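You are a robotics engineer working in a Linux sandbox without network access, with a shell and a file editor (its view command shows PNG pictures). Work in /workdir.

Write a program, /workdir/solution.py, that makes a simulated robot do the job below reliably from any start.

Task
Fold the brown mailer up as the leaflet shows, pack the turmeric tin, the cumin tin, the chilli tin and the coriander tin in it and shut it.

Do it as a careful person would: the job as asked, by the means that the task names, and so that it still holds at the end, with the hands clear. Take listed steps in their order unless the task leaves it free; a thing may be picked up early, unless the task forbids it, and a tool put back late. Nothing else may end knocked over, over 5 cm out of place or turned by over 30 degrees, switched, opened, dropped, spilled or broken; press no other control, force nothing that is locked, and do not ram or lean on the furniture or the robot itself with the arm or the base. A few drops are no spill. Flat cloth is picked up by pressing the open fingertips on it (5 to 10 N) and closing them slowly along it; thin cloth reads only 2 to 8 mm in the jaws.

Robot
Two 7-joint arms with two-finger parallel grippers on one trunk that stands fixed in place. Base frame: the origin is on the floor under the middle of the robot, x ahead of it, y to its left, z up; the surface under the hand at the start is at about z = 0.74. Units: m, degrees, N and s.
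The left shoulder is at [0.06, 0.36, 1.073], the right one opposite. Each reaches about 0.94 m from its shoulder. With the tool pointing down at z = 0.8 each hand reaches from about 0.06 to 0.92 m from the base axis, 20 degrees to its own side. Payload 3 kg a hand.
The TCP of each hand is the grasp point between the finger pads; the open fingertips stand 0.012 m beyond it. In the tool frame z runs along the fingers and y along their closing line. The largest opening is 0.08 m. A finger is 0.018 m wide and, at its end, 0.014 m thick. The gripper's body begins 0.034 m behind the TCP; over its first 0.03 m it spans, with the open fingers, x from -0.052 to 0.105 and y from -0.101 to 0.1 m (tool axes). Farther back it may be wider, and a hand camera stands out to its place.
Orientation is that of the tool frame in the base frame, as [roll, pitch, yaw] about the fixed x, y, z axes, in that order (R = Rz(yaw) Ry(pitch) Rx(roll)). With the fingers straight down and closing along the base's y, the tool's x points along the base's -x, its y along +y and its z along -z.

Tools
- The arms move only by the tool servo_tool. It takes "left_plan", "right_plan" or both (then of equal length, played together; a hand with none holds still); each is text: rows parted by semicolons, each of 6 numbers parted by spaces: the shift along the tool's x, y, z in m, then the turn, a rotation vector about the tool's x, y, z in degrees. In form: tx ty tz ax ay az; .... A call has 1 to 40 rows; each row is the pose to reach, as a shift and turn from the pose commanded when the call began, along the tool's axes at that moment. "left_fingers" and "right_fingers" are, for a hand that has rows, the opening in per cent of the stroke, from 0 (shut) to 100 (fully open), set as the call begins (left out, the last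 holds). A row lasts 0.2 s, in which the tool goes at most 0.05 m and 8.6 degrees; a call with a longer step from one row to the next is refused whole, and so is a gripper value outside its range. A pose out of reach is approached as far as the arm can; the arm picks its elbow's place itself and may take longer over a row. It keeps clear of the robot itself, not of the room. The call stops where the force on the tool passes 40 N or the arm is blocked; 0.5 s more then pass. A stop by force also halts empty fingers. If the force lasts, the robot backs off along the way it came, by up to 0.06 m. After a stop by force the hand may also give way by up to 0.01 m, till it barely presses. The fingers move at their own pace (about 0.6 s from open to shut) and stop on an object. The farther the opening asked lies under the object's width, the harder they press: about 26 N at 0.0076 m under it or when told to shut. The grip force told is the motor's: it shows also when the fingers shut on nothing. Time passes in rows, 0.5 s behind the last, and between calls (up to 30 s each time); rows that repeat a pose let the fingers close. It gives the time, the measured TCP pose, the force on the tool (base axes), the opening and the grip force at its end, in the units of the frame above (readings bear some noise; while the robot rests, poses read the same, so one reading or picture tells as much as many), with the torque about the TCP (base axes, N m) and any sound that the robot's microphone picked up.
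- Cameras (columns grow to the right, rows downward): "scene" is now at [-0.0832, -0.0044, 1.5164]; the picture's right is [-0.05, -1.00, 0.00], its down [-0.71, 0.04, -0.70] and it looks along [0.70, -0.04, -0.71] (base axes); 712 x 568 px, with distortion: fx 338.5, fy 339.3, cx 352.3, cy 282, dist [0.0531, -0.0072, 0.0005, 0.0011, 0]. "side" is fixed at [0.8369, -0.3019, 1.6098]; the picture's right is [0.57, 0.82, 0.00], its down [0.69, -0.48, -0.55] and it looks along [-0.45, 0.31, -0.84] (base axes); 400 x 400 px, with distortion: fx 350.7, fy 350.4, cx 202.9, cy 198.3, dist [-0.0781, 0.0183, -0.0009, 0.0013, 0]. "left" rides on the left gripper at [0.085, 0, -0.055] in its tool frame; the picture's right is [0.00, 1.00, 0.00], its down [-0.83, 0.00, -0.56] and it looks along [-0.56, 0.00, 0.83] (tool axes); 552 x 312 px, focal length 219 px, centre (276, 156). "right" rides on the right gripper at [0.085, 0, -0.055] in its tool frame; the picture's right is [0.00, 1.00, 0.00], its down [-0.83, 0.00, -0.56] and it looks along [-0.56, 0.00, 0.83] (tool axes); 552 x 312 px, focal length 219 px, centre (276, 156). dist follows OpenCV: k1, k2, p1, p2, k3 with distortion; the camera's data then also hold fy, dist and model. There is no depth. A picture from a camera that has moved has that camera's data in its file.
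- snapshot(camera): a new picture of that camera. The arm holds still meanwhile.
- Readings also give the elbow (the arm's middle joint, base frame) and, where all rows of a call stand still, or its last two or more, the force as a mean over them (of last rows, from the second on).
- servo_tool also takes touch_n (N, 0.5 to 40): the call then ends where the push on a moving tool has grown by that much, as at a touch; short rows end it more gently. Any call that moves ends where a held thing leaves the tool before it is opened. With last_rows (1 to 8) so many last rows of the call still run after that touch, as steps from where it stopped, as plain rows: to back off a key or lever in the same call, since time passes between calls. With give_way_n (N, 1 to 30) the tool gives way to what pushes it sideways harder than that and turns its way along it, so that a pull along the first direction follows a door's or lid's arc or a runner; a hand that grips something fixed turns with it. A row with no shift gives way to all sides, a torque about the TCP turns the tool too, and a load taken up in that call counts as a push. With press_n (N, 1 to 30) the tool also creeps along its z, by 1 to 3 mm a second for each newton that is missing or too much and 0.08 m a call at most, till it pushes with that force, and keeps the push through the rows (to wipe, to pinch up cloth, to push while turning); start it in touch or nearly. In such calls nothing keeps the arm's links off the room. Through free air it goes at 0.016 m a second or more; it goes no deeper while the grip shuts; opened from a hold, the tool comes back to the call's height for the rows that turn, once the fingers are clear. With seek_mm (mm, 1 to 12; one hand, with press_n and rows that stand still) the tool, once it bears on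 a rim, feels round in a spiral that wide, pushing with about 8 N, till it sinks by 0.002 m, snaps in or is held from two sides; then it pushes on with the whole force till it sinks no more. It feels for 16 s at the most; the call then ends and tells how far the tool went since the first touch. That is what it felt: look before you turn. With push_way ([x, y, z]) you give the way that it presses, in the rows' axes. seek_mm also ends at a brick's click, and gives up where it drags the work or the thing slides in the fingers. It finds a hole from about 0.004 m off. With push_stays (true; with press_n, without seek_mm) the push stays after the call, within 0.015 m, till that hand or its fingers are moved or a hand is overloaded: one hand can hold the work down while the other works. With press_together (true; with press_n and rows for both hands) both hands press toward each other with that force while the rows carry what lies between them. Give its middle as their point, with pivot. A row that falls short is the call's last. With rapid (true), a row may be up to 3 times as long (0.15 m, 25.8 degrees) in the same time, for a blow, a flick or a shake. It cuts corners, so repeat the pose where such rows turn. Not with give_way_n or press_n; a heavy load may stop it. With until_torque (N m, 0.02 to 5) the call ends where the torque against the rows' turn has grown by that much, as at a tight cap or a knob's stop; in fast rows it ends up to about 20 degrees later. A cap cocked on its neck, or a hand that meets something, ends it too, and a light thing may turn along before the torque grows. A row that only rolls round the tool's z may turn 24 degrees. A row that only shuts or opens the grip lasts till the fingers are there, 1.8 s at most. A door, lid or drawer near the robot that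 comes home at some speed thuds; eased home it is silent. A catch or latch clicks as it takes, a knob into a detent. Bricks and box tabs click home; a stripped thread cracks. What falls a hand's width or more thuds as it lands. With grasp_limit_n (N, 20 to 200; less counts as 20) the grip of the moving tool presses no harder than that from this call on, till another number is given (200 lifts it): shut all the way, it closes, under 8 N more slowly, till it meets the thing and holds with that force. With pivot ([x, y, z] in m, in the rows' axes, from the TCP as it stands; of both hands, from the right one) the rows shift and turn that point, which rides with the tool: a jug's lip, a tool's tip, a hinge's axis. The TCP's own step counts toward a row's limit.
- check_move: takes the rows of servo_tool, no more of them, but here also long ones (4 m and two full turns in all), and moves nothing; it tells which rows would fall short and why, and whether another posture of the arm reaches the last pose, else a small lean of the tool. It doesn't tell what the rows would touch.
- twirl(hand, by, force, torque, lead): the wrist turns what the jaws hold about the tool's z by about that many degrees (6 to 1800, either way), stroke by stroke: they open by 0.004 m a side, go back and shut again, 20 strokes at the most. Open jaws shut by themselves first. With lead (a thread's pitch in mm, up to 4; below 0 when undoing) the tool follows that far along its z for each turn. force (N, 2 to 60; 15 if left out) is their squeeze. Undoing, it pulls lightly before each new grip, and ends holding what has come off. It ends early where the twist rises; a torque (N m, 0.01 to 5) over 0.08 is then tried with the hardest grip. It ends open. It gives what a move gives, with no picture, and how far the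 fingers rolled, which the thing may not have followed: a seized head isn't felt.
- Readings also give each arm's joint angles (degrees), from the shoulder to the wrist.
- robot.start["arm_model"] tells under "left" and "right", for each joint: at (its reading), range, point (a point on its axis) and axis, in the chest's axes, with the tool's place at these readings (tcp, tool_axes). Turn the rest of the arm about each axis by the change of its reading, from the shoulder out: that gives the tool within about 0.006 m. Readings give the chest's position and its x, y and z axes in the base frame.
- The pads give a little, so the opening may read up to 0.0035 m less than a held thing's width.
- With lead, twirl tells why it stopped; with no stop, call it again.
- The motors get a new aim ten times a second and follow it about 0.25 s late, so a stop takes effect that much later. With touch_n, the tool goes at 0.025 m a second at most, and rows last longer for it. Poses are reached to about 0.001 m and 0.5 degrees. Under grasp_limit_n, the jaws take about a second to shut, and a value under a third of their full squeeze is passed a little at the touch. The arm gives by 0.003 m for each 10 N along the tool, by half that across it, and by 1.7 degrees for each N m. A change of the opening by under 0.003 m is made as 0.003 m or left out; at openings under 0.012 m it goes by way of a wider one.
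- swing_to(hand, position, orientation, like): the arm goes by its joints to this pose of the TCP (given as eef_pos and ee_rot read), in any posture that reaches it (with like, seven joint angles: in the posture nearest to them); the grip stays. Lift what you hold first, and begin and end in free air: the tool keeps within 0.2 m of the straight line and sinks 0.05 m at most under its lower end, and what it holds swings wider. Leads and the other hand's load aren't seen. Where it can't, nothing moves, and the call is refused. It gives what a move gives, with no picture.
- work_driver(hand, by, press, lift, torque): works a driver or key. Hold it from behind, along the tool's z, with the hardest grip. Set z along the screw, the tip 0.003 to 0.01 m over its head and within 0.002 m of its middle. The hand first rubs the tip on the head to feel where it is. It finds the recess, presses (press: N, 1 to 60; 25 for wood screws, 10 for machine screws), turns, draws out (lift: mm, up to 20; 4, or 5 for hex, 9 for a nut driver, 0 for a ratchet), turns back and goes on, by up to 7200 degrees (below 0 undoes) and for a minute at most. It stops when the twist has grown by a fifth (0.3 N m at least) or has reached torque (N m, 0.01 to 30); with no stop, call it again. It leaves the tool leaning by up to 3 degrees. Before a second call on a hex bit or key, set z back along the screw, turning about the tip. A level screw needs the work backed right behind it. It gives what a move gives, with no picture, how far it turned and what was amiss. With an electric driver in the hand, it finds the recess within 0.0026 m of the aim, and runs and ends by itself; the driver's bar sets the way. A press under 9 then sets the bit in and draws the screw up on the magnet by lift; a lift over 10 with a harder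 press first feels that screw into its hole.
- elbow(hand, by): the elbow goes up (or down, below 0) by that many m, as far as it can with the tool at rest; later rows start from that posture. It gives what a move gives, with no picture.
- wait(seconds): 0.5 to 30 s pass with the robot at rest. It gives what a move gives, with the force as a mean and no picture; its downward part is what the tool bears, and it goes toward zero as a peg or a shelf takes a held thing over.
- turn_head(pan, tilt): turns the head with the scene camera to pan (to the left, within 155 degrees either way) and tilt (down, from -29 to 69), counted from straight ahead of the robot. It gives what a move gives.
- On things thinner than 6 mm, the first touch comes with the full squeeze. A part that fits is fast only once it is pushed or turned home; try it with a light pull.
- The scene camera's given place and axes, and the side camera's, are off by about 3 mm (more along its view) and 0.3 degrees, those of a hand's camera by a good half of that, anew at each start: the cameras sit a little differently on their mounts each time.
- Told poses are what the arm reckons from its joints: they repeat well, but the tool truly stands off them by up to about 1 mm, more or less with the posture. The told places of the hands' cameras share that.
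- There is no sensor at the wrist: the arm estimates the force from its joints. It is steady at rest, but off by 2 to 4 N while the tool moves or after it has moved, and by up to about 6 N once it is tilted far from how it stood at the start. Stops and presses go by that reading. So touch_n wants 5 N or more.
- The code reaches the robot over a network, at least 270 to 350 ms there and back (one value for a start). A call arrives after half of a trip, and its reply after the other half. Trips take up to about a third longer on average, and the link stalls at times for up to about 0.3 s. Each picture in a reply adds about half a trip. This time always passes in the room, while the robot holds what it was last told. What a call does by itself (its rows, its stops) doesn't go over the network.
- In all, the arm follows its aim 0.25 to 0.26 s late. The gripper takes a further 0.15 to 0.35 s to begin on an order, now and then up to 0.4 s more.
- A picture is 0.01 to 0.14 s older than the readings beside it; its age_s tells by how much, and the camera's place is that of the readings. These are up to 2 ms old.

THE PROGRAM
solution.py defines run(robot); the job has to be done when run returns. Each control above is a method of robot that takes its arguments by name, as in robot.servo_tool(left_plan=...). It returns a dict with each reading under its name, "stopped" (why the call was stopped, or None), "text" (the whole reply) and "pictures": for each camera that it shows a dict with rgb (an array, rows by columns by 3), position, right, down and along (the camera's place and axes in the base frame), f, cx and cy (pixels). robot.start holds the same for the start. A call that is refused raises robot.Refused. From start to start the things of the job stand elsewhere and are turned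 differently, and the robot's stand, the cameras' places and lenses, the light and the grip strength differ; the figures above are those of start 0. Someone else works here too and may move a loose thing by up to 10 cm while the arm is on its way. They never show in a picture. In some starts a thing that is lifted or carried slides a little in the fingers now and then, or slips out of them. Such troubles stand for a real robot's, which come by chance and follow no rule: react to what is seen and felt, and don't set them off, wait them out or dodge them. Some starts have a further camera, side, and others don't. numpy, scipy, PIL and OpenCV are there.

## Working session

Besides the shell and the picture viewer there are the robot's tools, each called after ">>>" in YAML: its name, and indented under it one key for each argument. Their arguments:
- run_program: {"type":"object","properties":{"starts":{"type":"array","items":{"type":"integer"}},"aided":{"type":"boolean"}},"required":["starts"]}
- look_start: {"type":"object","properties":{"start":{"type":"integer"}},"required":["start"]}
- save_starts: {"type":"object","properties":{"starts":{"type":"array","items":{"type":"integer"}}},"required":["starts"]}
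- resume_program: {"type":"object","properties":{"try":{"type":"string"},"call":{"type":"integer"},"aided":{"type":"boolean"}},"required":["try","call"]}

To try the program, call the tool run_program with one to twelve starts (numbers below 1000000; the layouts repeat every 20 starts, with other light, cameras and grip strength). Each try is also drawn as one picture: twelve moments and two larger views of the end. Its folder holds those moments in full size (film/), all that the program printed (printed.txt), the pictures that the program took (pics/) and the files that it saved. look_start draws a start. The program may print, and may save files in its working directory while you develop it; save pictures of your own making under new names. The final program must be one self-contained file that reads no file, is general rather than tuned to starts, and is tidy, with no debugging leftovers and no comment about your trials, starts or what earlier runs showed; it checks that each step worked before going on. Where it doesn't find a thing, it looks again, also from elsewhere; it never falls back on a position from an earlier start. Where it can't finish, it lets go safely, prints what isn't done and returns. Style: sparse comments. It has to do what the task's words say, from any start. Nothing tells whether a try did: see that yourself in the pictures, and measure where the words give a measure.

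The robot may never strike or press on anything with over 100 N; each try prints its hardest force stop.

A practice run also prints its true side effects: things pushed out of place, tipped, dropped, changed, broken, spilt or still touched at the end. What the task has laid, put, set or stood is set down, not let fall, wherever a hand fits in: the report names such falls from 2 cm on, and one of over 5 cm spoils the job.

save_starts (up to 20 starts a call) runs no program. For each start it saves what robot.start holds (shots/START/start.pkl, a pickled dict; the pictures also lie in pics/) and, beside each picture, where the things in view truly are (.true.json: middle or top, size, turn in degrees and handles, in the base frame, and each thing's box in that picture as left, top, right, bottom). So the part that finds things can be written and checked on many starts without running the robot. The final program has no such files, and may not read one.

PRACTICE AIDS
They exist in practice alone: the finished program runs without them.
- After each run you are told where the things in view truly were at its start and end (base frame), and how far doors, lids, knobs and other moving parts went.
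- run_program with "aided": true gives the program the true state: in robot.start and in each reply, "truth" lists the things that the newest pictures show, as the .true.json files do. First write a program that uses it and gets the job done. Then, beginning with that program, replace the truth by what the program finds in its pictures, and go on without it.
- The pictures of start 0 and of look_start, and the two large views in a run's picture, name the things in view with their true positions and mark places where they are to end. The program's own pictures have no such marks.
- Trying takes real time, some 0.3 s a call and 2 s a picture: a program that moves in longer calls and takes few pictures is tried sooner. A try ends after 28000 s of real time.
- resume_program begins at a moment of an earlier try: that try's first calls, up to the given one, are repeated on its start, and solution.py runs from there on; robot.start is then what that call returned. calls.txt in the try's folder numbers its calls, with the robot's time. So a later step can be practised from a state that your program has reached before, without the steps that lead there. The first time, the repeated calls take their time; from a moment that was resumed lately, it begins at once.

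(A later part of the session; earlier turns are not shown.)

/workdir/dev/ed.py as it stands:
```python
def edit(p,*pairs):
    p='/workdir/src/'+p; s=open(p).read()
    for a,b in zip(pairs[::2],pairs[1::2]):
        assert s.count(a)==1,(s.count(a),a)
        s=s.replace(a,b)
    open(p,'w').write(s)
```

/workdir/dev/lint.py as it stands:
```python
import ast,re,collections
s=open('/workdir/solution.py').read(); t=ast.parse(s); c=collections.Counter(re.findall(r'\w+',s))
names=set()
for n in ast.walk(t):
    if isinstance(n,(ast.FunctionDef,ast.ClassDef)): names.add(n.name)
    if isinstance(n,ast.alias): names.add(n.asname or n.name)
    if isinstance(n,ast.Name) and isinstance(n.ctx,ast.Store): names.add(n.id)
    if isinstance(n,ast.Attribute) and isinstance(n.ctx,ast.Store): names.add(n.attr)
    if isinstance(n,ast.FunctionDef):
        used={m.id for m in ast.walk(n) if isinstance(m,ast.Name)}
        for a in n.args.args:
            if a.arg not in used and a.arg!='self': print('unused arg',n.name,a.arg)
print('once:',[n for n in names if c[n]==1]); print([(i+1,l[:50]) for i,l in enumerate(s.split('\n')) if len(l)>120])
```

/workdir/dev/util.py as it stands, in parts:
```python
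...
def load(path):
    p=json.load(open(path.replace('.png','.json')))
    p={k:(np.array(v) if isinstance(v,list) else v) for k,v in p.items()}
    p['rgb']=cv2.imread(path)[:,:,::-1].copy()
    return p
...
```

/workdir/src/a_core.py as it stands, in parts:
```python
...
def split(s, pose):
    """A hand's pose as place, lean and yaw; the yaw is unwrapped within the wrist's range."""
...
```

>>> run_program:
  starts: [56,41,37,38,32,43,66,49,54,40]

```text
start 56: the program ran to its end; ended at 1086 s after 500 calls; force stops 0; side effects: none; picture: runs/078_start56/film.png
truly, at the start (base frame, m): brown mailer middle [0.543, -0.066, 0.741], turned -85.0 degrees; turmeric tin middle [0.774, 0.264, 0.753], turned -173.0 degrees; brown mailer inside top [0.547, -0.066, 0.743], turned -85.0 degrees; cumin tin middle [0.598, 0.202, 0.753], turned 79.0 degrees; chilli tin middle [0.719, -0.32, 0.753], turned 66.0 degrees; coriander tin middle [0.746, -0.246, 0.753], turned -160.0 degrees; brown mailer left inner wall middle [0.527, 0.115, 0.741], turned to 0.0 degrees (shut 90.0, open 0.0); brown mailer left wall top middle [0.53, 0.085, 0.741], turned to 0.0 degrees (shut 90.0, open 0.0); brown mailer left back ear middle [0.613, 0.054, 0.741], turned to 0.0 degrees (shut 90.0, open 0.0); brown mailer left outer wall middle [0.533, 0.054, 0.741], turned to -0.0 degrees (shut 90.0, open 0.0); brown mailer left lid wing middle [0.696, 0.049, 0.741], turned to 0.0 degrees (shut 90.0, open 0.0); brown mailer right inner wall middle [0.559, -0.248, 0.741], turned to 0.0 degrees (shut 90.0, open 0.0); brown mailer right wall top middle [0.556, -0.217, 0.741], turned to 0.0 degrees (shut 90.0, open 0.0); brown mailer left front ear middle [0.453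, 0.04, 0.741], turned to -0.0 degrees (shut 90.0, open 0.0); brown mailer right outer wall middle [0.553, -0.187, 0.741], turned to -0.0 degrees (shut 90.0, open 0.0); brown mailer right back ear middle [0.633, -0.172, 0.741], turned to 0.0 degrees (shut 90.0, open 0.0)
truly, at the end (base frame, m): brown mailer middle [0.505, 0.002, 0.741], turned -88.0 degrees; turmeric tin middle [0.529, 0.032, 0.756], turned -122.0 degrees; brown mailer inside top [0.509, 0.002, 0.743], turned -88.0 degrees; cumin tin middle [0.485, 0.031, 0.756], turned 111.0 degrees; chilli tin middle [0.532, -0.024, 0.756], turned 58.0 degrees; coriander tin middle [0.487, -0.027, 0.756], turned 172.0 degrees; brown mailer left wall top middle [0.502, 0.092, 0.797], turned to 89.6 degrees (shut 90.0, open 0.0); brown mailer right wall top middle [0.508, -0.088, 0.797], turned to 88.0 degrees (shut 90.0, open 0.0); brown mailer left outer wall middle [0.502, 0.095, 0.769], turned to 89.5 degrees (shut 90.0, open 0.0); brown mailer left back ear middle [0.532, 0.093, 0.767], turned to 89.5 degrees (shut 90.0, open 0.0); brown mailer right outer wall middle [0.508, -0.092, 0.769], turned to 89.5 degrees (shut 90.0, open 0.0); brown mailer left lid wing middle [0.502, 0.084, 0.776], turned to 88.8 degrees (shut 90.0, open 0.0); brown mailer left inner wall middle [0.503, 0.088, 0.77], turned to 89.6 degrees (shut 90.0, open 0.0); brown mailer right back ear middle [0.538, -0.087, 0.767], turned to 89.5 degrees (shut 90.0, open 0.0); brown mailer right lid wing middle [0.508, -0.08, 0.776], turned to 88.8 degrees (shut 90.0, open 0.0); brown mailer left front ear middle [0.472, 0.091, 0.768], turned to 89.5 degrees (shut 90.0, open 0.0)
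truly, parts that move: brown mailer left inner wall turns from 90 (shut) to 0 (open) degrees: 0 at the start, 0 to 106.9 on the way, 89.6 at the end; brown mailer left wall top turns from 90 (shut) to 0 (open) degrees: 0 at the start, -0.1 to 98.8 on the way, 89.6 at the end; brown mailer left back ear turns from 90 (shut) to 0 (open) degrees: 0 at the start, -5.5 to 126.9 on the way, 89.5 at the end; brown mailer left outer wall turns from 90 (shut) to 0 (open) degrees: -0 at the start, -0.1 to 90.5 on the way, 89.5 at the end; brown mailer left lid wing turns from 90 (shut) to 0 (open) degrees: 0 at the start, 0 to 172 on the way, 88.8 at the end; brown mailer right inner wall turns from 90 (shut) to 0 (open) degrees: 0 at the start, 0 to 109.9 on the way, 91.3 at the end; brown mailer right wall top turns from 90 (shut) to 0 (open) degrees: 0 at the start, 0 to 93.8 on the way, 88 at the end; brown mailer left front ear turns from 90 (shut) to 0 (open) degrees: -0 at the start, -14.3 to 159.5 on the way, 89.5 at the end

start 41: the program ran to its end; ended at 1129 s after 536 calls; force stops 0; side effects: none; picture: runs/078_start41/film.png
truly, at the start (base frame, m): brown mailer middle [0.427, -0.111, 0.741], turned -103.0 degrees; turmeric tin middle [0.488, 0.155, 0.753], turned -29.0 degrees; brown mailer inside top [0.431, -0.112, 0.743], turned -103.0 degrees; cumin tin middle [0.599, 0.285, 0.753], turned -70.0 degrees; chilli tin middle [0.505, -0.33, 0.753], turned 70.0 degrees; coriander tin middle [0.74, -0.344, 0.753], turned -21.0 degrees; brown mailer left inner wall middle [0.467, 0.066, 0.741], turned to 0.0 degrees (shut 90.0, open 0.0); brown mailer left wall top middle [0.46, 0.037, 0.741], turned to 0.0 degrees (shut 90.0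, open 0.0); brown mailer left outer wall middle [0.453, 0.007, 0.741], turned to -0.0 degrees (shut 90.0, open 0.0); brown mailer left back ear middle [0.53, -0.018, 0.741], turned to 0.0 degrees (shut 90.0, open 0.0); brown mailer left front ear middle [0.373, 0.017, 0.741], turned to -0.0 degrees (shut 90.0, open 0.0); brown mailer left lid wing middle [0.607, -0.047, 0.741], turned to 0.0 degrees (shut 90.0, open 0.0); brown mailer right back ear middle [0.48, -0.24, 0.741], turned to 0.0 degrees (shut 90.0, open 0.0); brown mailer right inner wall middle [0.387, -0.289, 0.741], turned to 0.0 degrees (shut 90.0, open 0.0); brown mailer right lid wing middle [0.563, -0.246, 0.741], turned to 0.0 degrees (shut 90.0, open 0.0); brown mailer right wall top middle [0.393, -0.259, 0.741], turned to 0.0 degrees (shut 90.0, open 0.0)
truly, at the end (base frame, m): brown mailer middle [0.507, 0.001, 0.741], turned -88.0 degrees; turmeric tin middle [0.486, 0.031, 0.756], turned 3.0 degrees; brown mailer inside top [0.511, 0.002, 0.743], turned -88.0 degrees; cumin tin middle [0.531, 0.033, 0.756], turned -31.0 degrees; chilli tin middle [0.49, -0.029, 0.756], turned 42.0 degrees; coriander tin middle [0.534, -0.027, 0.756], turned -75.0 degrees; brown mailer left wall top middle [0.504, 0.092, 0.796], turned to 90.7 degrees (shut 90.0, open 0.0); brown mailer right wall top middle [0.51, -0.089, 0.797], turned to 90.0 degrees (shut 90.0, open 0.0); brown mailer left outer wall middle [0.503, 0.095, 0.769], turned to 89.5 degrees (shut 90.0, open 0.0); brown mailer left back ear middle [0.533, 0.093, 0.767], turned to 89.5 degrees (shut 90.0, open 0.0); brown mailer right outer wall middle [0.51, -0.092, 0.769], turned to 89.5 degrees (shut 90.0, open 0.0); brown mailer left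 inner wall middle [0.504, 0.088, 0.769], turned to 88.6 degrees (shut 90.0, open 0.0); brown mailer left lid wing middle [0.504, 0.084, 0.775], turned to 88.8 degrees (shut 90.0, open 0.0); brown mailer left front ear middle [0.473, 0.09, 0.768], turned to 89.5 degrees (shut 90.0, open 0.0); brown mailer right inner wall middle [0.51, -0.085, 0.77], turned to 89.2 degrees (shut 90.0, open 0.0); brown mailer right front ear middle [0.479, -0.09, 0.768], turned to 89.5 degrees (shut 90.0, open 0.0)
truly, parts that move: brown mailer left inner wall turns from 90 (shut) to 0 (open) degrees: 0 at the start, 0 to 107.7 on the way, 88.6 at the end; brown mailer left wall top turns from 90 (shut) to 0 (open) degrees: 0 at the start, -0.1 to 98.5 on the way, 90.7 at the end; brown mailer left outer wall turns from 90 (shut) to 0 (open) degrees: -0 at the start, -0.4 to 90.5 on the way, 89.5 at the end; brown mailer left back ear turns from 90 (shut) to 0 (open) degrees: 0 at the start, -4.1 to 126.7 on the way, 89.5 at the end; brown mailer left front ear turns from 90 (shut) to 0 (open) degrees: -0 at the start, -22.4 to 160.6 on the way, 89.5 at the end; brown mailer left lid wing turns from 90 (shut) to 0 (open) degrees: 0 at the start, 0 to 172 on the way, 88.8 at the end; brown mailer right back ear turns from 90 (shut) to 0 (open) degrees: 0 at the start, -1.2 to 124.9 on the way, 89.5 at the end; brown mailer right inner wall turns from 90 (shut) to 0 (open) degrees: 0 at the start, 0 to 112.9 on the way, 89.2 at the end

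start 37: the program ran to its end; ended at 1118 s after 552 calls; force stops 0; side effects: none; picture: runs/078_start37/film.png
truly, at the start (base frame, m): brown mailer middle [0.524, 0.019, 0.741], turned -108.0 degrees; turmeric tin middle [0.673, 0.254, 0.753], turned 128.0 degrees; brown mailer inside top [0.528, 0.017, 0.743], turned -108.0 degrees; cumin tin middle [0.575, 0.276, 0.753], turned -94.0 degrees; chilli tin middle [0.643, -0.388, 0.753], turned 46.0 degrees; coriander tin middle [0.73, -0.247, 0.753], turned 169.0 degrees; brown mailer right lid wing middle [0.648, -0.128, 0.741], turned to 0.0 degrees (shut 90.0, open 0.0); brown mailer left front ear middle [0.483, 0.151, 0.741], turned to -0.0 degrees (shut 90.0, open 0.0); brown mailer left outer wall middle [0.561, 0.134, 0.741], turned to -0.0 degrees (shut 90.0, open 0.0); brown mailer left wall top middle [0.571, 0.163, 0.741], turned to 0.0 degrees (shut 90.0, open 0.0); brown mailer left inner wall middle [0.58, 0.192, 0.741], turned to 0.0 degrees (shut 90.0, open 0.0); brown mailer right back ear middle [0.566, -0.114, 0.741], turned to 0.0 degrees (shut 90.0, open 0.0); brown mailer front wall middle [0.447, 0.043, 0.741], turned to 0.0 degrees (shut 90.0, open 0.0); leaflet middle [0.881, -0.08, 0.887], turned -90.0 degrees; brown mailer right inner wall middle [0.469, -0.155, 0.741], turned to 0.0 degrees (shut 90.0, open 0.0); brown mailer left back ear middle [0.635, 0.102, 0.741], turned to 0.0 degrees (shut 90.0, open 0.0)
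truly, at the end (base frame, m): brown mailer middle [0.504, 0.002, 0.741], turned -87.0 degrees; turmeric tin middle [0.528, 0.034, 0.756], turned 153.0 degrees; brown mailer inside top [0.508, 0.002, 0.743], turned -87.0 degrees; cumin tin middle [0.484, 0.031, 0.756], turned -61.0 degrees; chilli tin middle [0.485, -0.028, 0.756], turned 19.0 degrees; coriander tin middle [0.531, -0.025, 0.756], turned 127.0 degrees; brown mailer left wall top middle [0.5, 0.092, 0.797], turned to 90.5 degrees (shut 90.0, open 0.0); brown mailer right wall top middle [0.509, -0.088, 0.797], turned to 89.3 degrees (shut 90.0, open 0.0); brown mailer left outer wall middle [0.499, 0.096, 0.769], turned to 89.5 degrees (shut 90.0, open 0.0); brown mailer left back ear middle [0.529, 0.094, 0.767], turned to 89.5 degrees (shut 90.0, open 0.0); brown mailer right outer wall middle [0.509, -0.091, 0.769], turned to 89.5 degrees (shut 90.0, open 0.0); brown mailer left lid wing middle [0.5, 0.084, 0.776], turned to 88.8 degrees (shut 90.0, open 0.0); brown mailer left inner wall middle [0.5, 0.088, 0.769], turned to 88.8 degrees (shut 90.0, open 0.0); brown mailer right front ear middle [0.478, -0.089, 0.768], turned to 89.5 degrees (shut 90.0, open 0.0); brown mailer right lid wing middle [0.509, -0.08, 0.776], turned to 88.8 degrees (shut 90.0, open 0.0); brown mailer right inner wall middle [0.509, -0.084, 0.77], turned to 90.0 degrees (shut 90.0, open 0.0)
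truly, parts that move: brown mailer right lid wing turns from 90 (shut) to 0 (open) degrees: 0 at the start, -1 to 164.4 on the way, 88.8 at the end; brown mailer left front ear turns from 90 (shut) to 0 (open) degrees: -0 at the start, -14.4 to 159.4 on the way, 89.5 at the end; brown mailer left outer wall turns from 90 (shut) to 0 (open) degrees: -0 at the start, -0.3 to 90.5 on the way, 89.5 at the end; brown mailer left wall top turns from 90 (shut) to 0 (open) degrees: 0 at the start, -0.1 to 98.9 on the way, 90.5 at the end; brown mailer left inner wall turns from 90 (shut) to 0 (open) degrees: 0 at the start, 0 to 105.2 on the way, 88.8 at the end; brown mailer right back ear turns from 90 (shut) to 0 (open) degrees: 0 at the start, -1.2 to 126.1 on the way, 89.5 at the end; brown mailer front wall turns from 90 (shut) to 0 (open) degrees: 0 at the start, 0 to 141.7 on the way, 89.2 at the end; brown mailer right inner wall turns from 90 (shut) to 0 (open) degrees: 0 at the start, 0 to 109.7 on the way, 90 at the end

start 38: the program ran to its end; ended at 1152 s after 530 calls; force stops 0; side effects: none; picture: runs/078_start38/film.png
truly, at the start (base frame, m): brown mailer middle [0.39, 0.014, 0.741], turned -75.0 degrees; turmeric tin middle [0.429, 0.283, 0.753], turned 12.0 degrees; brown mailer inside top [0.394, 0.015, 0.743], turned -75.0 degrees; cumin tin middle [0.633, 0.307, 0.753], turned -92.0 degrees; chilli tin middle [0.594, -0.281, 0.753], turned -126.0 degrees; coriander tin middle [0.793, -0.223, 0.753], turned 109.0 degrees; brown mailer left lid wing middle [0.521, 0.153, 0.741], turned to 0.0 degrees (shut 90.0, open 0.0); brown mailer left back ear middle [0.439, 0.144, 0.741], turned to 0.0 degrees (shut 90.0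, open 0.0); brown mailer tuck flap middle [0.62, 0.074, 0.741], turned to -0.0 degrees (shut 90.0, open 0.0); leaflet middle [0.778, 0.041, 0.887], turned -88.0 degrees; brown mailer lid middle [0.546, 0.055, 0.741], turned to -0.0 degrees (shut 90.0, open 0.0); brown mailer left inner wall middle [0.344, 0.19, 0.741], turned to 0.0 degrees (shut 90.0, open 0.0); brown mailer left wall top middle [0.351, 0.16, 0.741], turned to 0.0 degrees (shut 90.0, open 0.0); brown mailer left outer wall middle [0.359, 0.131, 0.741], turned to -0.0 degrees (shut 90.0, open 0.0); brown mailer back wall middle [0.469, 0.034, 0.741], turned to -0.0 degrees (shut 90.0, open 0.0); leaflet middle [0.931, -0.225, 0.885], turned 90.0 degrees
truly, at the end (base frame, m): brown mailer middle [0.506, 0.005, 0.741], turned -88.0 degrees; turmeric tin middle [0.488, 0.034, 0.756], turned 45.0 degrees; brown mailer inside top [0.51, 0.005, 0.743], turned -88.0 degrees; cumin tin middle [0.532, 0.036, 0.756], turned -99.0 degrees; chilli tin middle [0.488, -0.025, 0.756], turned -168.0 degrees; coriander tin middle [0.533, -0.024, 0.756], turned 59.0 degrees; brown mailer left wall top middle [0.503, 0.095, 0.796], turned to 91.2 degrees (shut 90.0, open 0.0); brown mailer right wall top middle [0.51, -0.086, 0.797], turned to 90.0 degrees (shut 90.0, open 0.0); brown mailer left outer wall middle [0.503, 0.098, 0.769], turned to 89.5 degrees (shut 90.0, open 0.0); brown mailer left back ear middle [0.533, 0.096, 0.767], turned to 89.5 degrees (shut 90.0, open 0.0); brown mailer left lid wing middle [0.503, 0.087, 0.776], turned to 89.1 degrees (shut 90.0, open 0.0); brown mailer left inner wall middle [0.503, 0.091, 0.769], turned to 88.0 degrees (shut 90.0, open 0.0); brown mailer right outer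 wall middle [0.51, -0.089, 0.769], turned to 89.5 degrees (shut 90.0, open 0.0); brown mailer left front ear middle [0.472, 0.093, 0.768], turned to 89.5 degrees (shut 90.0, open 0.0); brown mailer right lid wing middle [0.509, -0.078, 0.776], turned to 88.8 degrees (shut 90.0, open 0.0); brown mailer right back ear middle [0.54, -0.084, 0.767], turned to 89.5 degrees (shut 90.0, open 0.0)
truly, parts that move: brown mailer left lid wing turns from 90 (shut) to 0 (open) degrees: 0 at the start, 0 to 172 on the way, 89.1 at the end; brown mailer left back ear turns from 90 (shut) to 0 (open) degrees: 0 at the start, -5.1 to 126.9 on the way, 89.5 at the end; brown mailer tuck flap turns from 90 (shut) to 0 (open) degrees: -0 at the start, -1 to 110.4 on the way, 90.4 at the end; brown mailer lid turns from 90 (shut) to 0 (open) degrees: -0 at the start, -1.4 to 89.1 on the way, 89.1 at the end; brown mailer left inner wall turns from 90 (shut) to 0 (open) degrees: 0 at the start, 0 to 101.4 on the way, 88 at the end; brown mailer left wall top turns from 90 (shut) to 0 (open) degrees: 0 at the start, -0.1 to 98.4 on the way, 91.2 at the end; brown mailer left outer wall turns from 90 (shut) to 0 (open) degrees: -0 at the start, -0.4 to 90.5 on the way, 89.5 at the end; brown mailer back wall turns from 90 (shut) to 0 (open) degrees: -0 at the start, -0 to 91.4 on the way, 91.2 at the end

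start 32: the program ran to its end; ended at 1188 s after 544 calls; force stops 0; side effects: none; picture: runs/078_start32/film.png
truly, at the start (base frame, m): brown mailer middle [0.497, -0.035, 0.741], turned -61.0 degrees; turmeric tin middle [0.598, 0.22, 0.753], turned -164.0 degrees; brown mailer inside top [0.501, -0.033, 0.743], turned -61.0 degrees; cumin tin middle [0.841, 0.101, 0.753], turned 56.0 degrees; chilli tin middle [0.662, -0.299, 0.753], turned 16.0 degrees; coriander tin middle [0.601, -0.416, 0.753], turned -143.0 degrees; brown mailer left back ear middle [0.512, 0.103, 0.741], turned to 0.0 degrees (shut 90.0, open 0.0); brown mailer left lid wing middle [0.589, 0.134, 0.741], turned to 0.0 degrees (shut 90.0, open 0.0); brown mailer left outer wall middle [0.438, 0.071, 0.741], turned to -0.0 degrees (shut 90.0, open 0.0); brown mailer left wall top middle [0.423, 0.097, 0.741], turned to 0.0 degrees (shut 90.0, open 0.0); brown mailer right inner wall middle [0.587, -0.194, 0.741], turned to 0.0 degrees (shut 90.0, open 0.0); brown mailer left inner wall middle [0.408, 0.124, 0.741], turned to 0.0 degrees (shut 90.0, open 0.0); brown mailer back wall middle [0.569, 0.005, 0.741], turned to -0.0 degrees (shut 90.0, open 0.0); brown mailer lid middle [0.638, 0.044, 0.741], turned to -0.0 degrees (shut 90.0, open 0.0); brown mailer right wall top middle [0.572, -0.167, 0.741], turned to 0.0 degrees (shut 90.0, open 0.0); brown mailer right front ear middle [0.483, -0.173, 0.741], turned to -0.0 degrees (shut 90.0, open 0.0)
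truly, at the end (base frame, m): brown mailer middle [0.506, 0.004, 0.741], turned -87.0 degrees; turmeric tin middle [0.486, 0.032, 0.756], turned -130.0 degrees; brown mailer inside top [0.51, 0.005, 0.743], turned -87.0 degrees; cumin tin middle [0.532, 0.037, 0.756], turned 127.0 degrees; chilli tin middle [0.535, -0.024, 0.756], turned 7.0 degrees; coriander tin middle [0.489, -0.026, 0.756], turned -170.0 degrees; brown mailer left wall top middle [0.502, 0.095, 0.797], turned to 90.3 degrees (shut 90.0, open 0.0); brown mailer right wall top middle [0.511, -0.086, 0.797], turned to 90.2 degrees (shut 90.0, open 0.0); brown mailer left outer wall middle [0.501, 0.098, 0.769], turned to 89.5 degrees (shut 90.0, open 0.0); brown mailer left back ear middle [0.531, 0.096, 0.767], turned to 89.5 degrees (shut 90.0, open 0.0); brown mailer left lid wing middle [0.502, 0.087, 0.776], turned to 88.8 degrees (shut 90.0, open 0.0); brown mailer left inner wall middle [0.502, 0.091, 0.769], turned to 89.0 degrees (shut 90.0, open 0.0); brown mailer right outer wall middle [0.511, -0.089, 0.769], turned to 89.5 degrees (shut 90.0, open 0.0); brown mailer left front ear middle [0.471, 0.093, 0.768], turned to 89.5 degrees (shut 90.0, open 0.0); brown mailer right front ear middle [0.48, -0.087, 0.768], turned to 89.5 degrees (shut 90.0, open 0.0); brown mailer right inner wall middle [0.511, -0.082, 0.769], turned to 89.0 degrees (shut 90.0, open 0.0)
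truly, parts that move: brown mailer left back ear turns from 90 (shut) to 0 (open) degrees: 0 at the start, -5 to 125.3 on the way, 89.5 at the end; brown mailer left lid wing turns from 90 (shut) to 0 (open) degrees: 0 at the start, 0 to 172 on the way, 88.8 at the end; brown mailer left outer wall turns from 90 (shut) to 0 (open) degrees: -0 at the start, -0.3 to 90.5 on the way, 89.5 at the end; brown mailer left wall top turns from 90 (shut) to 0 (open) degrees: 0 at the start, -0.1 to 98.7 on the way, 90.3 at the end; brown mailer right inner wall turns from 90 (shut) to 0 (open) degrees: 0 at the start, 0 to 113 on the way, 89 at the end; brown mailer left inner wall turns from 90 (shut) to 0 (open) degrees: 0 at the start, 0 to 104.4 on the way, 89 at the end; brown mailer back wall turns from 90 (shut) to 0 (open) degrees: -0 at the start, -0 to 91.4 on the way, 91.2 at the end; brown mailer lid turns from 90 (shut) to 0 (open) degrees: -0 at the start, -1.4 to 89.9 on the way, 89.9 at the end

start 43: the program ran to its end; ended at 1006 s after 475 calls; force stops 0; side effects: none; picture: runs/078_start43/film.png
truly, at the start (base frame, m): brown mailer middle [0.397, 0.011, 0.741], turned -87.0 degrees; turmeric tin middle [0.555, 0.264, 0.753], turned 118.0 degrees; brown mailer inside top [0.401, 0.011, 0.743], turned -87.0 degrees; cumin tin middle [0.665, 0.342, 0.753], turned -86.0 degrees; chilli tin middle [0.583, -0.301, 0.753], turned -149.0 degrees; coriander tin middle [0.676, -0.28, 0.753], turned -151.0 degrees; brown mailer left lid wing middle [0.555, 0.12, 0.741], turned to 0.0 degrees (shut 90.0, open 0.0); brown mailer left back ear middle [0.472, 0.128, 0.741], turned to 0.0 degrees (shut 90.0, open 0.0); brown mailer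 left inner wall middle [0.389, 0.193, 0.741], turned to 0.0 degrees (shut 90.0, open 0.0); brown mailer left wall top middle [0.391, 0.162, 0.741], turned to 0.0 degrees (shut 90.0, open 0.0); brown mailer right lid wing middle [0.564, -0.084, 0.741], turned to 0.0 degrees (shut 90.0, open 0.0); brown mailer left outer wall middle [0.392, 0.132, 0.741], turned to -0.0 degrees (shut 90.0, open 0.0); brown mailer right inner wall middle [0.405, -0.171, 0.741], turned to 0.0 degrees (shut 90.0, open 0.0); brown mailer right back ear middle [0.482, -0.099, 0.741], turned to 0.0 degrees (shut 90.0, open 0.0); leaflet middle [0.932, -0.225, 0.885], turned 90.0 degrees; leaflet middle [0.781, 0.02, 0.887], turned -90.0 degrees
truly, at the end (base frame, m): brown mailer middle [0.506, 0.005, 0.741], turned -88.0 degrees; turmeric tin middle [0.53, 0.035, 0.756], turned 126.0 degrees; brown mailer inside top [0.51, 0.005, 0.743], turned -88.0 degrees; cumin tin middle [0.484, 0.034, 0.756], turned -69.0 degrees; chilli tin middle [0.485, -0.025, 0.756], turned -177.0 degrees; coriander tin middle [0.531, -0.022, 0.756], turned -167.0 degrees; brown mailer left wall top middle [0.503, 0.095, 0.797], turned to 90.4 degrees (shut 90.0, open 0.0); brown mailer right wall top middle [0.509, -0.086, 0.796], turned to 90.7 degrees (shut 90.0, open 0.0); brown mailer left outer wall middle [0.503, 0.098, 0.769], turned to 89.5 degrees (shut 90.0, open 0.0); brown mailer left back ear middle [0.533, 0.096, 0.767], turned to 89.5 degrees (shut 90.0, open 0.0); brown mailer left lid wing middle [0.503, 0.087, 0.776], turned to 89.2 degrees (shut 90.0, open 0.0); brown mailer left inner wall middle [0.503, 0.091, 0.769], turned to 88.8 degrees (shut 90.0, open 0.0); brown mailer right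 outer wall middle [0.509, -0.089, 0.769], turned to 89.5 degrees (shut 90.0, open 0.0); brown mailer left front ear middle [0.472, 0.094, 0.768], turned to 89.5 degrees (shut 90.0, open 0.0); brown mailer right back ear middle [0.539, -0.085, 0.767], turned to 89.5 degrees (shut 90.0, open 0.0); brown mailer right lid wing middle [0.509, -0.078, 0.776], turned to 88.8 degrees (shut 90.0, open 0.0)
truly, parts that move: brown mailer left lid wing turns from 90 (shut) to 0 (open) degrees: 0 at the start, 0 to 172 on the way, 89.2 at the end; brown mailer left back ear turns from 90 (shut) to 0 (open) degrees: 0 at the start, -4.2 to 125.2 on the way, 89.5 at the end; brown mailer left inner wall turns from 90 (shut) to 0 (open) degrees: 0 at the start, 0 to 106.5 on the way, 88.8 at the end; brown mailer left wall top turns from 90 (shut) to 0 (open) degrees: 0 at the start, -0.1 to 98.4 on the way, 90.4 at the end; brown mailer right lid wing turns from 90 (shut) to 0 (open) degrees: 0 at the start, 0 to 163.8 on the way, 88.8 at the end; brown mailer left outer wall turns from 90 (shut) to 0 (open) degrees: -0 at the start, -0.1 to 90.5 on the way, 89.5 at the end; brown mailer right inner wall turns from 90 (shut) to 0 (open) degrees: 0 at the start, 0 to 110.3 on the way, 88.5 at the end; brown mailer right back ear turns from 90 (shut) to 0 (open) degrees: 0 at the start, -1.2 to 126.4 on the way, 89.5 at the end

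start 66: the program ran to its end; ended at 1078 s after 525 calls; force stops 0; side effects: none; picture: runs/078_start66/film.png
truly, at the start (base frame, m): brown mailer middle [0.38, -0.076, 0.741], turned -113.0 degrees; turmeric tin middle [0.514, 0.264, 0.753], turned -75.0 degrees; brown mailer inside top [0.384, -0.078, 0.743], turned -113.0 degrees; cumin tin middle [0.578, 0.197, 0.753], turned -108.0 degrees; chilli tin middle [0.354, -0.324, 0.753], turned -56.0 degrees; coriander tin middle [0.632, -0.281, 0.753], turned -102.0 degrees; leaflet middle [0.731, -0.03, 0.887], turned -90.0 degrees; brown mailer left inner wall middle [0.45, 0.092, 0.741], turned to 0.0 degrees (shut 90.0, open 0.0); brown mailer left wall top middle [0.439, 0.064, 0.741], turned to 0.0 degrees (shut 90.0, open 0.0); brown mailer left back ear middle [0.498, -0.002, 0.741], turned to 0.0 degrees (shut 90.0, open 0.0); brown mailer right lid wing middle [0.491, -0.233, 0.741], turned to 0.0 degrees (shut 90.0, open 0.0); brown mailer right back ear middle [0.411, -0.212, 0.741], turned to 0.0 degrees (shut 90.0, open 0.0); brown mailer left outer wall middle [0.427, 0.035, 0.741], turned to -0.0 degrees (shut 90.0, open 0.0); brown mailer left lid wing middle [0.569, -0.044, 0.741], turned to 0.0 degrees (shut 90.0, open 0.0); brown mailer right wall top middle [0.322, -0.217, 0.741], turned to 0.0 degrees (shut 90.0, open 0.0); brown mailer right inner wall middle [0.311, -0.245, 0.741], turned to 0.0 degrees (shut 90.0, open 0.0)
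truly, at the end (base frame, m): brown mailer middle [0.486, 0.0, 0.741], turned -87.0 degrees; turmeric tin middle [0.465, 0.029, 0.756], turned -42.0 degrees; brown mailer inside top [0.49, 0.0, 0.743], turned -87.0 degrees; cumin tin middle [0.51, 0.033, 0.756], turned -52.0 degrees; chilli tin middle [0.469, -0.031, 0.756], turned -83.0 degrees; coriander tin middle [0.513, -0.028, 0.756], turned -121.0 degrees; brown mailer right wall top middle [0.49, -0.09, 0.797], turned to 90.2 degrees (shut 90.0, open 0.0); brown mailer left wall top middle [0.481, 0.09, 0.797], turned to 90.4 degrees (shut 90.0, open 0.0); brown mailer right outer wall middle [0.49, -0.094, 0.769], turned to 89.5 degrees (shut 90.0, open 0.0); brown mailer left back ear middle [0.511, 0.091, 0.767], turned to 89.5 degrees (shut 90.0, open 0.0); brown mailer left outer wall middle [0.481, 0.093, 0.769], turned to 89.5 degrees (shut 90.0, open 0.0); brown mailer right back ear middle [0.52, -0.089, 0.767], turned to 89.5 degrees (shut 90.0, open 0.0); brown mailer right lid wing middle [0.49, -0.082, 0.776], turned to 88.8 degrees (shut 90.0, open 0.0); brown mailer right inner wall middle [0.49, -0.086, 0.769], turned to 89.1 degrees (shut 90.0, open 0.0); brown mailer left lid wing middle [0.481, 0.082, 0.776], turned to 88.8 degrees (shut 90.0, open 0.0); brown mailer left inner wall middle [0.481, 0.086, 0.769], turned to 88.9 degrees (shut 90.0, open 0.0)
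truly, parts that move: brown mailer left inner wall turns from 90 (shut) to 0 (open) degrees: 0 at the start, 0 to 104.6 on the way, 88.9 at the end; brown mailer left wall top turns from 90 (shut) to 0 (open) degrees: 0 at the start, -0.1 to 99.1 on the way, 90.4 at the end; brown mailer left back ear turns from 90 (shut) to 0 (open) degrees: 0 at the start, -4 to 125.3 on the way, 89.5 at the end; brown mailer right lid wing turns from 90 (shut) to 0 (open) degrees: 0 at the start, 0 to 164.8 on the way, 88.8 at the end; brown mailer right back ear turns from 90 (shut) to 0 (open) degrees: 0 at the start, -1.2 to 124.8 on the way, 89.5 at the end; brown mailer left outer wall turns from 90 (shut) to 0 (open) degrees: -0 at the start, -0.3 to 90.5 on the way, 89.5 at the end; brown mailer left lid wing turns from 90 (shut) to 0 (open) degrees: 0 at the start, 0 to 172 on the way, 88.8 at the end; brown mailer right wall top turns from 90 (shut) to 0 (open) degrees: 0 at the start, 0 to 92.3 on the way, 90.2 at the end

start 49: the program ran to its end; ended at 1038 s after 504 calls; force stops 0; side effects: none; picture: runs/078_start49/film.png
truly, at the start (base frame, m): brown mailer middle [0.376, -0.033, 0.741], turned -93.0 degrees; turmeric tin middle [0.501, 0.253, 0.753], turned 15.0 degrees; brown mailer inside top [0.38, -0.033, 0.743], turned -93.0 degrees; cumin tin middle [0.441, 0.323, 0.753], turned -22.0 degrees; chilli tin middle [0.611, -0.28, 0.753], turned 93.0 degrees; coriander tin middle [0.36, -0.298, 0.753], turned 11.0 degrees; brown mailer right lid wing middle [0.532, -0.144, 0.741], turned to 0.0 degrees (shut 90.0, open 0.0); brown mailer right back ear middle [0.449, -0.151, 0.741], turned to 0.0 degrees (shut 90.0, open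 0.0); brown mailer right inner wall middle [0.365, -0.214, 0.741], turned to 0.0 degrees (shut 90.0, open 0.0); brown mailer right wall top middle [0.367, -0.184, 0.741], turned to 0.0 degrees (shut 90.0, open 0.0); brown mailer right outer wall middle [0.369, -0.153, 0.741], turned to -0.0 degrees (shut 90.0, open 0.0); brown mailer lid middle [0.537, -0.042, 0.741], turned to -0.0 degrees (shut 90.0, open 0.0); leaflet middle [0.724, -0.015, 0.887], turned -89.0 degrees; brown mailer tuck flap middle [0.613, -0.047, 0.741], turned to -0.0 degrees (shut 90.0, open 0.0); leaflet middle [0.881, 0.265, 0.885], turned 90.0 degrees; brown mailer back wall middle [0.458, -0.037, 0.741], turned to -0.0 degrees (shut 90.0, open 0.0)
truly, at the end (base frame, m): brown mailer middle [0.481, 0.004, 0.741], turned -88.0 degrees; turmeric tin middle [0.504, 0.034, 0.756], turned 59.0 degrees; brown mailer inside top [0.485, 0.004, 0.743], turned -88.0 degrees; cumin tin middle [0.46, 0.033, 0.756], turned 9.0 degrees; chilli tin middle [0.506, -0.024, 0.756], turned 58.0 degrees; coriander tin middle [0.462, -0.026, 0.756], turned -17.0 degrees; brown mailer left wall top middle [0.478, 0.094, 0.796], turned to 90.6 degrees (shut 90.0, open 0.0); brown mailer right wall top middle [0.484, -0.086, 0.797], turned to 90.3 degrees (shut 90.0, open 0.0); brown mailer left back ear middle [0.507, 0.095, 0.767], turned to 89.5 degrees (shut 90.0, open 0.0); brown mailer left outer wall middle [0.477, 0.098, 0.769], turned to 89.5 degrees (shut 90.0, open 0.0); brown mailer left lid wing middle [0.478, 0.087, 0.776], turned to 88.8 degrees (shut 90.0, open 0.0); brown mailer left inner wall middle [0.478, 0.091, 0.769], turned to 88.6 degrees (shut 90.0, open 0.0); brown mailer right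 outer wall middle [0.484, -0.089, 0.769], turned to 89.5 degrees (shut 90.0, open 0.0); brown mailer right back ear middle [0.514, -0.085, 0.767], turned to 89.5 degrees (shut 90.0, open 0.0); brown mailer right inner wall middle [0.484, -0.082, 0.769], turned to 89.0 degrees (shut 90.0, open 0.0); brown mailer right lid wing middle [0.484, -0.078, 0.776], turned to 88.8 degrees (shut 90.0, open 0.0)
truly, parts that move: brown mailer right lid wing turns from 90 (shut) to 0 (open) degrees: 0 at the start, 0 to 165.9 on the way, 88.8 at the end; brown mailer right back ear turns from 90 (shut) to 0 (open) degrees: 0 at the start, -1.3 to 125.4 on the way, 89.5 at the end; brown mailer right inner wall turns from 90 (shut) to 0 (open) degrees: 0 at the start, 0 to 109.6 on the way, 89 at the end; brown mailer right wall top turns from 90 (shut) to 0 (open) degrees: 0 at the start, 0 to 96.2 on the way, 90.3 at the end; brown mailer right outer wall turns from 90 (shut) to 0 (open) degrees: -0 at the start, -0 to 90.5 on the way, 89.5 at the end; brown mailer lid turns from 90 (shut) to 0 (open) degrees: -0 at the start, -0.1 to 89.8 on the way, 89.8 at the end; brown mailer tuck flap turns from 90 (shut) to 0 (open) degrees: -0 at the start, -1.3 to 110.6 on the way, 89.8 at the end; brown mailer back wall turns from 90 (shut) to 0 (open) degrees: -0 at the start, -0 to 91.2 on the way, 91.2 at the end

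start 54: the program ran to its end; ended at 1063 s after 519 calls; force stops 0; side effects: none; picture: runs/078_start54/film.png
truly, at the start (base frame, m): brown mailer middle [0.527, -0.041, 0.741], turned -57.0 degrees; turmeric tin middle [0.537, 0.24, 0.753], turned 30.0 degrees; brown mailer inside top [0.53, -0.039, 0.743], turned -57.0 degrees; cumin tin middle [0.66, 0.309, 0.753], turned -20.0 degrees; chilli tin middle [0.621, -0.297, 0.753], turned 39.0 degrees; coriander tin middle [0.72, -0.327, 0.753], turned 82.0 degrees; brown mailer left back ear middle [0.533, 0.098, 0.741], turned to 0.0 degrees (shut 90.0, open 0.0); brown mailer left lid wing middle [0.608, 0.133, 0.741], turned to 0.0 degrees (shut 90.0, open 0.0); brown mailer left inner wall middle [0.428, 0.112, 0.741], turned to 0.0 degrees (shut 90.0, open 0.0); brown mailer left wall top middle [0.445, 0.087, 0.741], turned to 0.0 degrees (shut 90.0, open 0.0); brown mailer left outer wall middle [0.461, 0.061, 0.741], turned to -0.0 degrees (shut 90.0, open 0.0); brown mailer right inner wall middle [0.625, -0.194, 0.741], turned to 0.0 degrees (shut 90.0, open 0.0); brown mailer right wall top middle [0.609, -0.169, 0.741], turned to 0.0 degrees (shut 90.0, open 0.0); brown mailer right outer wall middle [0.592, -0.143, 0.741], turned to -0.0 degrees (shut 90.0, open 0.0); brown mailer right front ear middle [0.521, -0.18, 0.741], turned to -0.0 degrees (shut 90.0, open 0.0); brown mailer lid middle [0.663, 0.046, 0.741], turned to -0.0 degrees (shut 90.0, open 0.0)
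truly, at the end (base frame, m): brown mailer middle [0.507, 0.001, 0.741], turned -88.0 degrees; turmeric tin middle [0.486, 0.031, 0.756], turned 62.0 degrees; brown mailer inside top [0.511, 0.002, 0.743], turned -88.0 degrees; cumin tin middle [0.531, 0.031, 0.756], turned 35.0 degrees; chilli tin middle [0.488, -0.029, 0.756], turned 12.0 degrees; coriander tin middle [0.533, -0.028, 0.756], turned 81.0 degrees; brown mailer left wall top middle [0.504, 0.092, 0.797], turned to 90.5 degrees (shut 90.0, open 0.0); brown mailer right wall top middle [0.511, -0.089, 0.796], turned to 90.9 degrees (shut 90.0, open 0.0); brown mailer left outer wall middle [0.504, 0.095, 0.769], turned to 89.5 degrees (shut 90.0, open 0.0); brown mailer right outer wall middle [0.511, -0.092, 0.769], turned to 89.5 degrees (shut 90.0, open 0.0); brown mailer left back ear middle [0.534, 0.093, 0.767], turned to 89.5 degrees (shut 90.0, open 0.0); brown mailer left lid wing middle [0.504, 0.084, 0.776], turned to 88.9 degrees (shut 90.0, open 0.0); brown mailer right back ear middle [0.541, -0.088, 0.767], turned to 89.5 degrees (shut 90.0, open 0.0); brown mailer left inner wall middle [0.504, 0.088, 0.769], turned to 88.8 degrees (shut 90.0, open 0.0); brown mailer right lid wing middle [0.51, -0.081, 0.776], turned to 88.8 degrees (shut 90.0, open 0.0); brown mailer right inner wall middle [0.511, -0.085, 0.769], turned to 88.3 degrees (shut 90.0, open 0.0)
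truly, parts that move: brown mailer left back ear turns from 90 (shut) to 0 (open) degrees: 0 at the start, -3.8 to 127.7 on the way, 89.5 at the end; brown mailer left lid wing turns from 90 (shut) to 0 (open) degrees: 0 at the start, 0 to 172 on the way, 88.9 at the end; brown mailer left inner wall turns from 90 (shut) to 0 (open) degrees: 0 at the start, 0 to 103.1 on the way, 88.8 at the end; brown mailer left wall top turns from 90 (shut) to 0 (open) degrees: 0 at the start, -0.1 to 98.4 on the way, 90.5 at the end; brown mailer left outer wall turns from 90 (shut) to 0 (open) degrees: -0 at the start, -0.5 to 90.5 on the way, 89.5 at the end; brown mailer right inner wall turns from 90 (shut) to 0 (open) degrees: 0 at the start, 0 to 110.5 on the way, 88.3 at the end; brown mailer right wall top turns from 90 (shut) to 0 (open) degrees: 0 at the start, 0 to 92.6 on the way, 90.9 at the end; brown mailer right outer wall turns from 90 (shut) to 0 (open) degrees: -0 at the start, -0 to 90.5 on the way, 89.5 at the end

start 40: the program ran to its end; ended at 1086 s after 523 calls; force stops 0; side effects: none; picture: runs/078_start40/film.png
truly, at the start (base frame, m): brown mailer middle [0.42, 0.064, 0.741], turned -97.0 degrees; turmeric tin middle [0.405, 0.341, 0.753], turned -118.0 degrees; brown mailer inside top [0.424, 0.063, 0.743], turned -97.0 degrees; cumin tin middle [0.537, 0.339, 0.753], turned -164.0 degrees; chilli tin middle [0.635, -0.182, 0.753], turned -173.0 degrees; coriander tin middle [0.569, -0.312, 0.753], turned -176.0 degrees; brown mailer right lid wing middle [0.568, -0.058, 0.741], turned to 0.0 degrees (shut 90.0, open 0.0); brown mailer right back ear middle [0.485, -0.059, 0.741], turned to 0.0 degrees (shut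 90.0, open 0.0); brown mailer left inner wall middle [0.443, 0.244, 0.741], turned to 0.0 degrees (shut 90.0, open 0.0); brown mailer right inner wall middle [0.397, -0.117, 0.741], turned to 0.0 degrees (shut 90.0, open 0.0); brown mailer right wall top middle [0.401, -0.087, 0.741], turned to 0.0 degrees (shut 90.0, open 0.0); brown mailer left wall top middle [0.439, 0.214, 0.741], turned to 0.0 degrees (shut 90.0, open 0.0); brown mailer left back ear middle [0.514, 0.166, 0.741], turned to 0.0 degrees (shut 90.0, open 0.0); brown mailer right outer wall middle [0.405, -0.056, 0.741], turned to -0.0 degrees (shut 90.0, open 0.0); brown mailer left lid wing middle [0.594, 0.144, 0.741], turned to 0.0 degrees (shut 90.0, open 0.0); brown mailer left outer wall middle [0.435, 0.184, 0.741], turned to -0.0 degrees (shut 90.0, open 0.0)
truly, at the end (base frame, m): brown mailer middle [0.508, 0.004, 0.741], turned -88.0 degrees; turmeric tin middle [0.489, 0.033, 0.756], turned -85.0 degrees; brown mailer inside top [0.512, 0.004, 0.743], turned -88.0 degrees; cumin tin middle [0.534, 0.034, 0.756], turned -123.0 degrees; chilli tin middle [0.535, -0.026, 0.756], turned 145.0 degrees; coriander tin middle [0.489, -0.026, 0.756], turned 154.0 degrees; brown mailer left wall top middle [0.505, 0.094, 0.796], turned to 90.5 degrees (shut 90.0, open 0.0); brown mailer right wall top middle [0.51, -0.087, 0.796], turned to 91.4 degrees (shut 90.0, open 0.0); brown mailer left outer wall middle [0.505, 0.097, 0.769], turned to 89.5 degrees (shut 90.0, open 0.0); brown mailer left back ear middle [0.535, 0.095, 0.767], turned to 89.5 degrees (shut 90.0, open 0.0); brown mailer right outer wall middle [0.51, -0.09, 0.769], turned to 89.5 degrees (shut 90.0, open 0.0); brown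 mailer left inner wall middle [0.505, 0.09, 0.769], turned to 88.7 degrees (shut 90.0, open 0.0); brown mailer left lid wing middle [0.505, 0.085, 0.776], turned to 91.0 degrees (shut 90.0, open 0.0); brown mailer left front ear middle [0.474, 0.093, 0.768], turned to 89.5 degrees (shut 90.0, open 0.0); brown mailer right back ear middle [0.54, -0.086, 0.767], turned to 89.5 degrees (shut 90.0, open 0.0); brown mailer right lid wing middle [0.51, -0.079, 0.776], turned to 88.8 degrees (shut 90.0, open 0.0)
truly, parts that move: brown mailer right lid wing turns from 90 (shut) to 0 (open) degrees: 0 at the start, -0.2 to 164 on the way, 88.8 at the end; brown mailer right back ear turns from 90 (shut) to 0 (open) degrees: 0 at the start, -1.3 to 126.1 on the way, 89.5 at the end; brown mailer left inner wall turns from 90 (shut) to 0 (open) degrees: 0 at the start, 0 to 105.8 on the way, 88.7 at the end; brown mailer right inner wall turns from 90 (shut) to 0 (open) degrees: 0 at the start, 0 to 111.6 on the way, 87.9 at the end; brown mailer right wall top turns from 90 (shut) to 0 (open) degrees: 0 at the start, 0 to 92.9 on the way, 91.4 at the end; brown mailer left wall top turns from 90 (shut) to 0 (open) degrees: 0 at the start, -0.1 to 98.9 on the way, 90.5 at the end; brown mailer left back ear turns from 90 (shut) to 0 (open) degrees: 0 at the start, -3.6 to 126.8 on the way, 89.5 at the end; brown mailer right outer wall turns from 90 (shut) to 0 (open) degrees: -0 at the start, -0 to 90.5 on the way, 89.5 at the end
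```

```bash
cd /workdir && cat > dev/ends.py <<'E'
# montage of the last three pictures of each try of a run, cropped round the box
import sys,glob,json,cv2,numpy as np
rows=[]
for r in sorted(glob.glob(f'/workdir/runs/{sys.argv[1]}*')):
    t=[]
    for cam in('scene','left','right'):
        f=sorted(glob.glob(f'{r}/pics/*_{cam}.png'))[-1]; d=json.load(open(f[:-3]+'json')); im=cv2.imread(f)
        d=d.get('camera',d) if isinstance(d.get('camera'),dict) else d
        p=np.array([.5,0,.77])-d['position']; z=p@d['along']; c=(d['cx']+d['f']*(p@d['right'])/z,d['cy']+d['f']*(p@d['down'])/z); h=int(d['f']*.15/z*(1 if cam=='scene' else 1.1))
        x=cv2.resize(cv2.getRectSubPix(im,(2*h,int(1.5*h)),c),(220,165),interpolation=cv2.INTER_CUBIC); x=np.uint8(np.clip((x/np.percentile(x,90))**.7*215,0,255))
        t.append(x)
    x=np.hstack(t); cv2.putText(x,r.split('start')[1],(3,15),0,.55,(255,0,0),2); rows.append(x)
rows+=[0*rows[0]]*(len(rows)%2)
cv2.imwrite('/tmp/ends.png',np.vstack([np.hstack(rows[i:i+2]) for i in range(0,len(rows),2)]))
E
python3 dev/ends.py 078; cat runs/078*/printed.txt | head
```

```text
(no output)
```

View /tmp/ends.png

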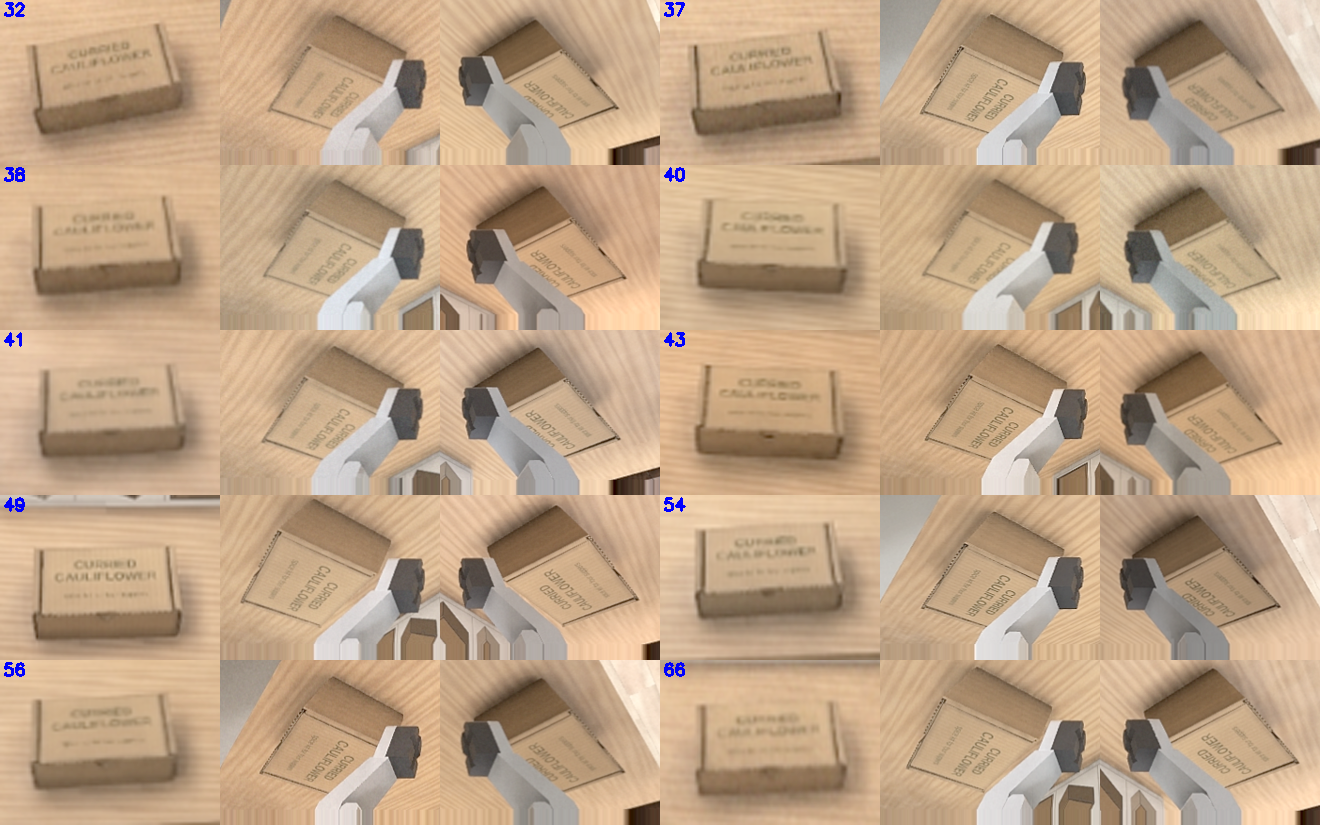

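```bash
cd /workdir
cmp solution.py dev/final_v1.py
```

```text
(no output)
```

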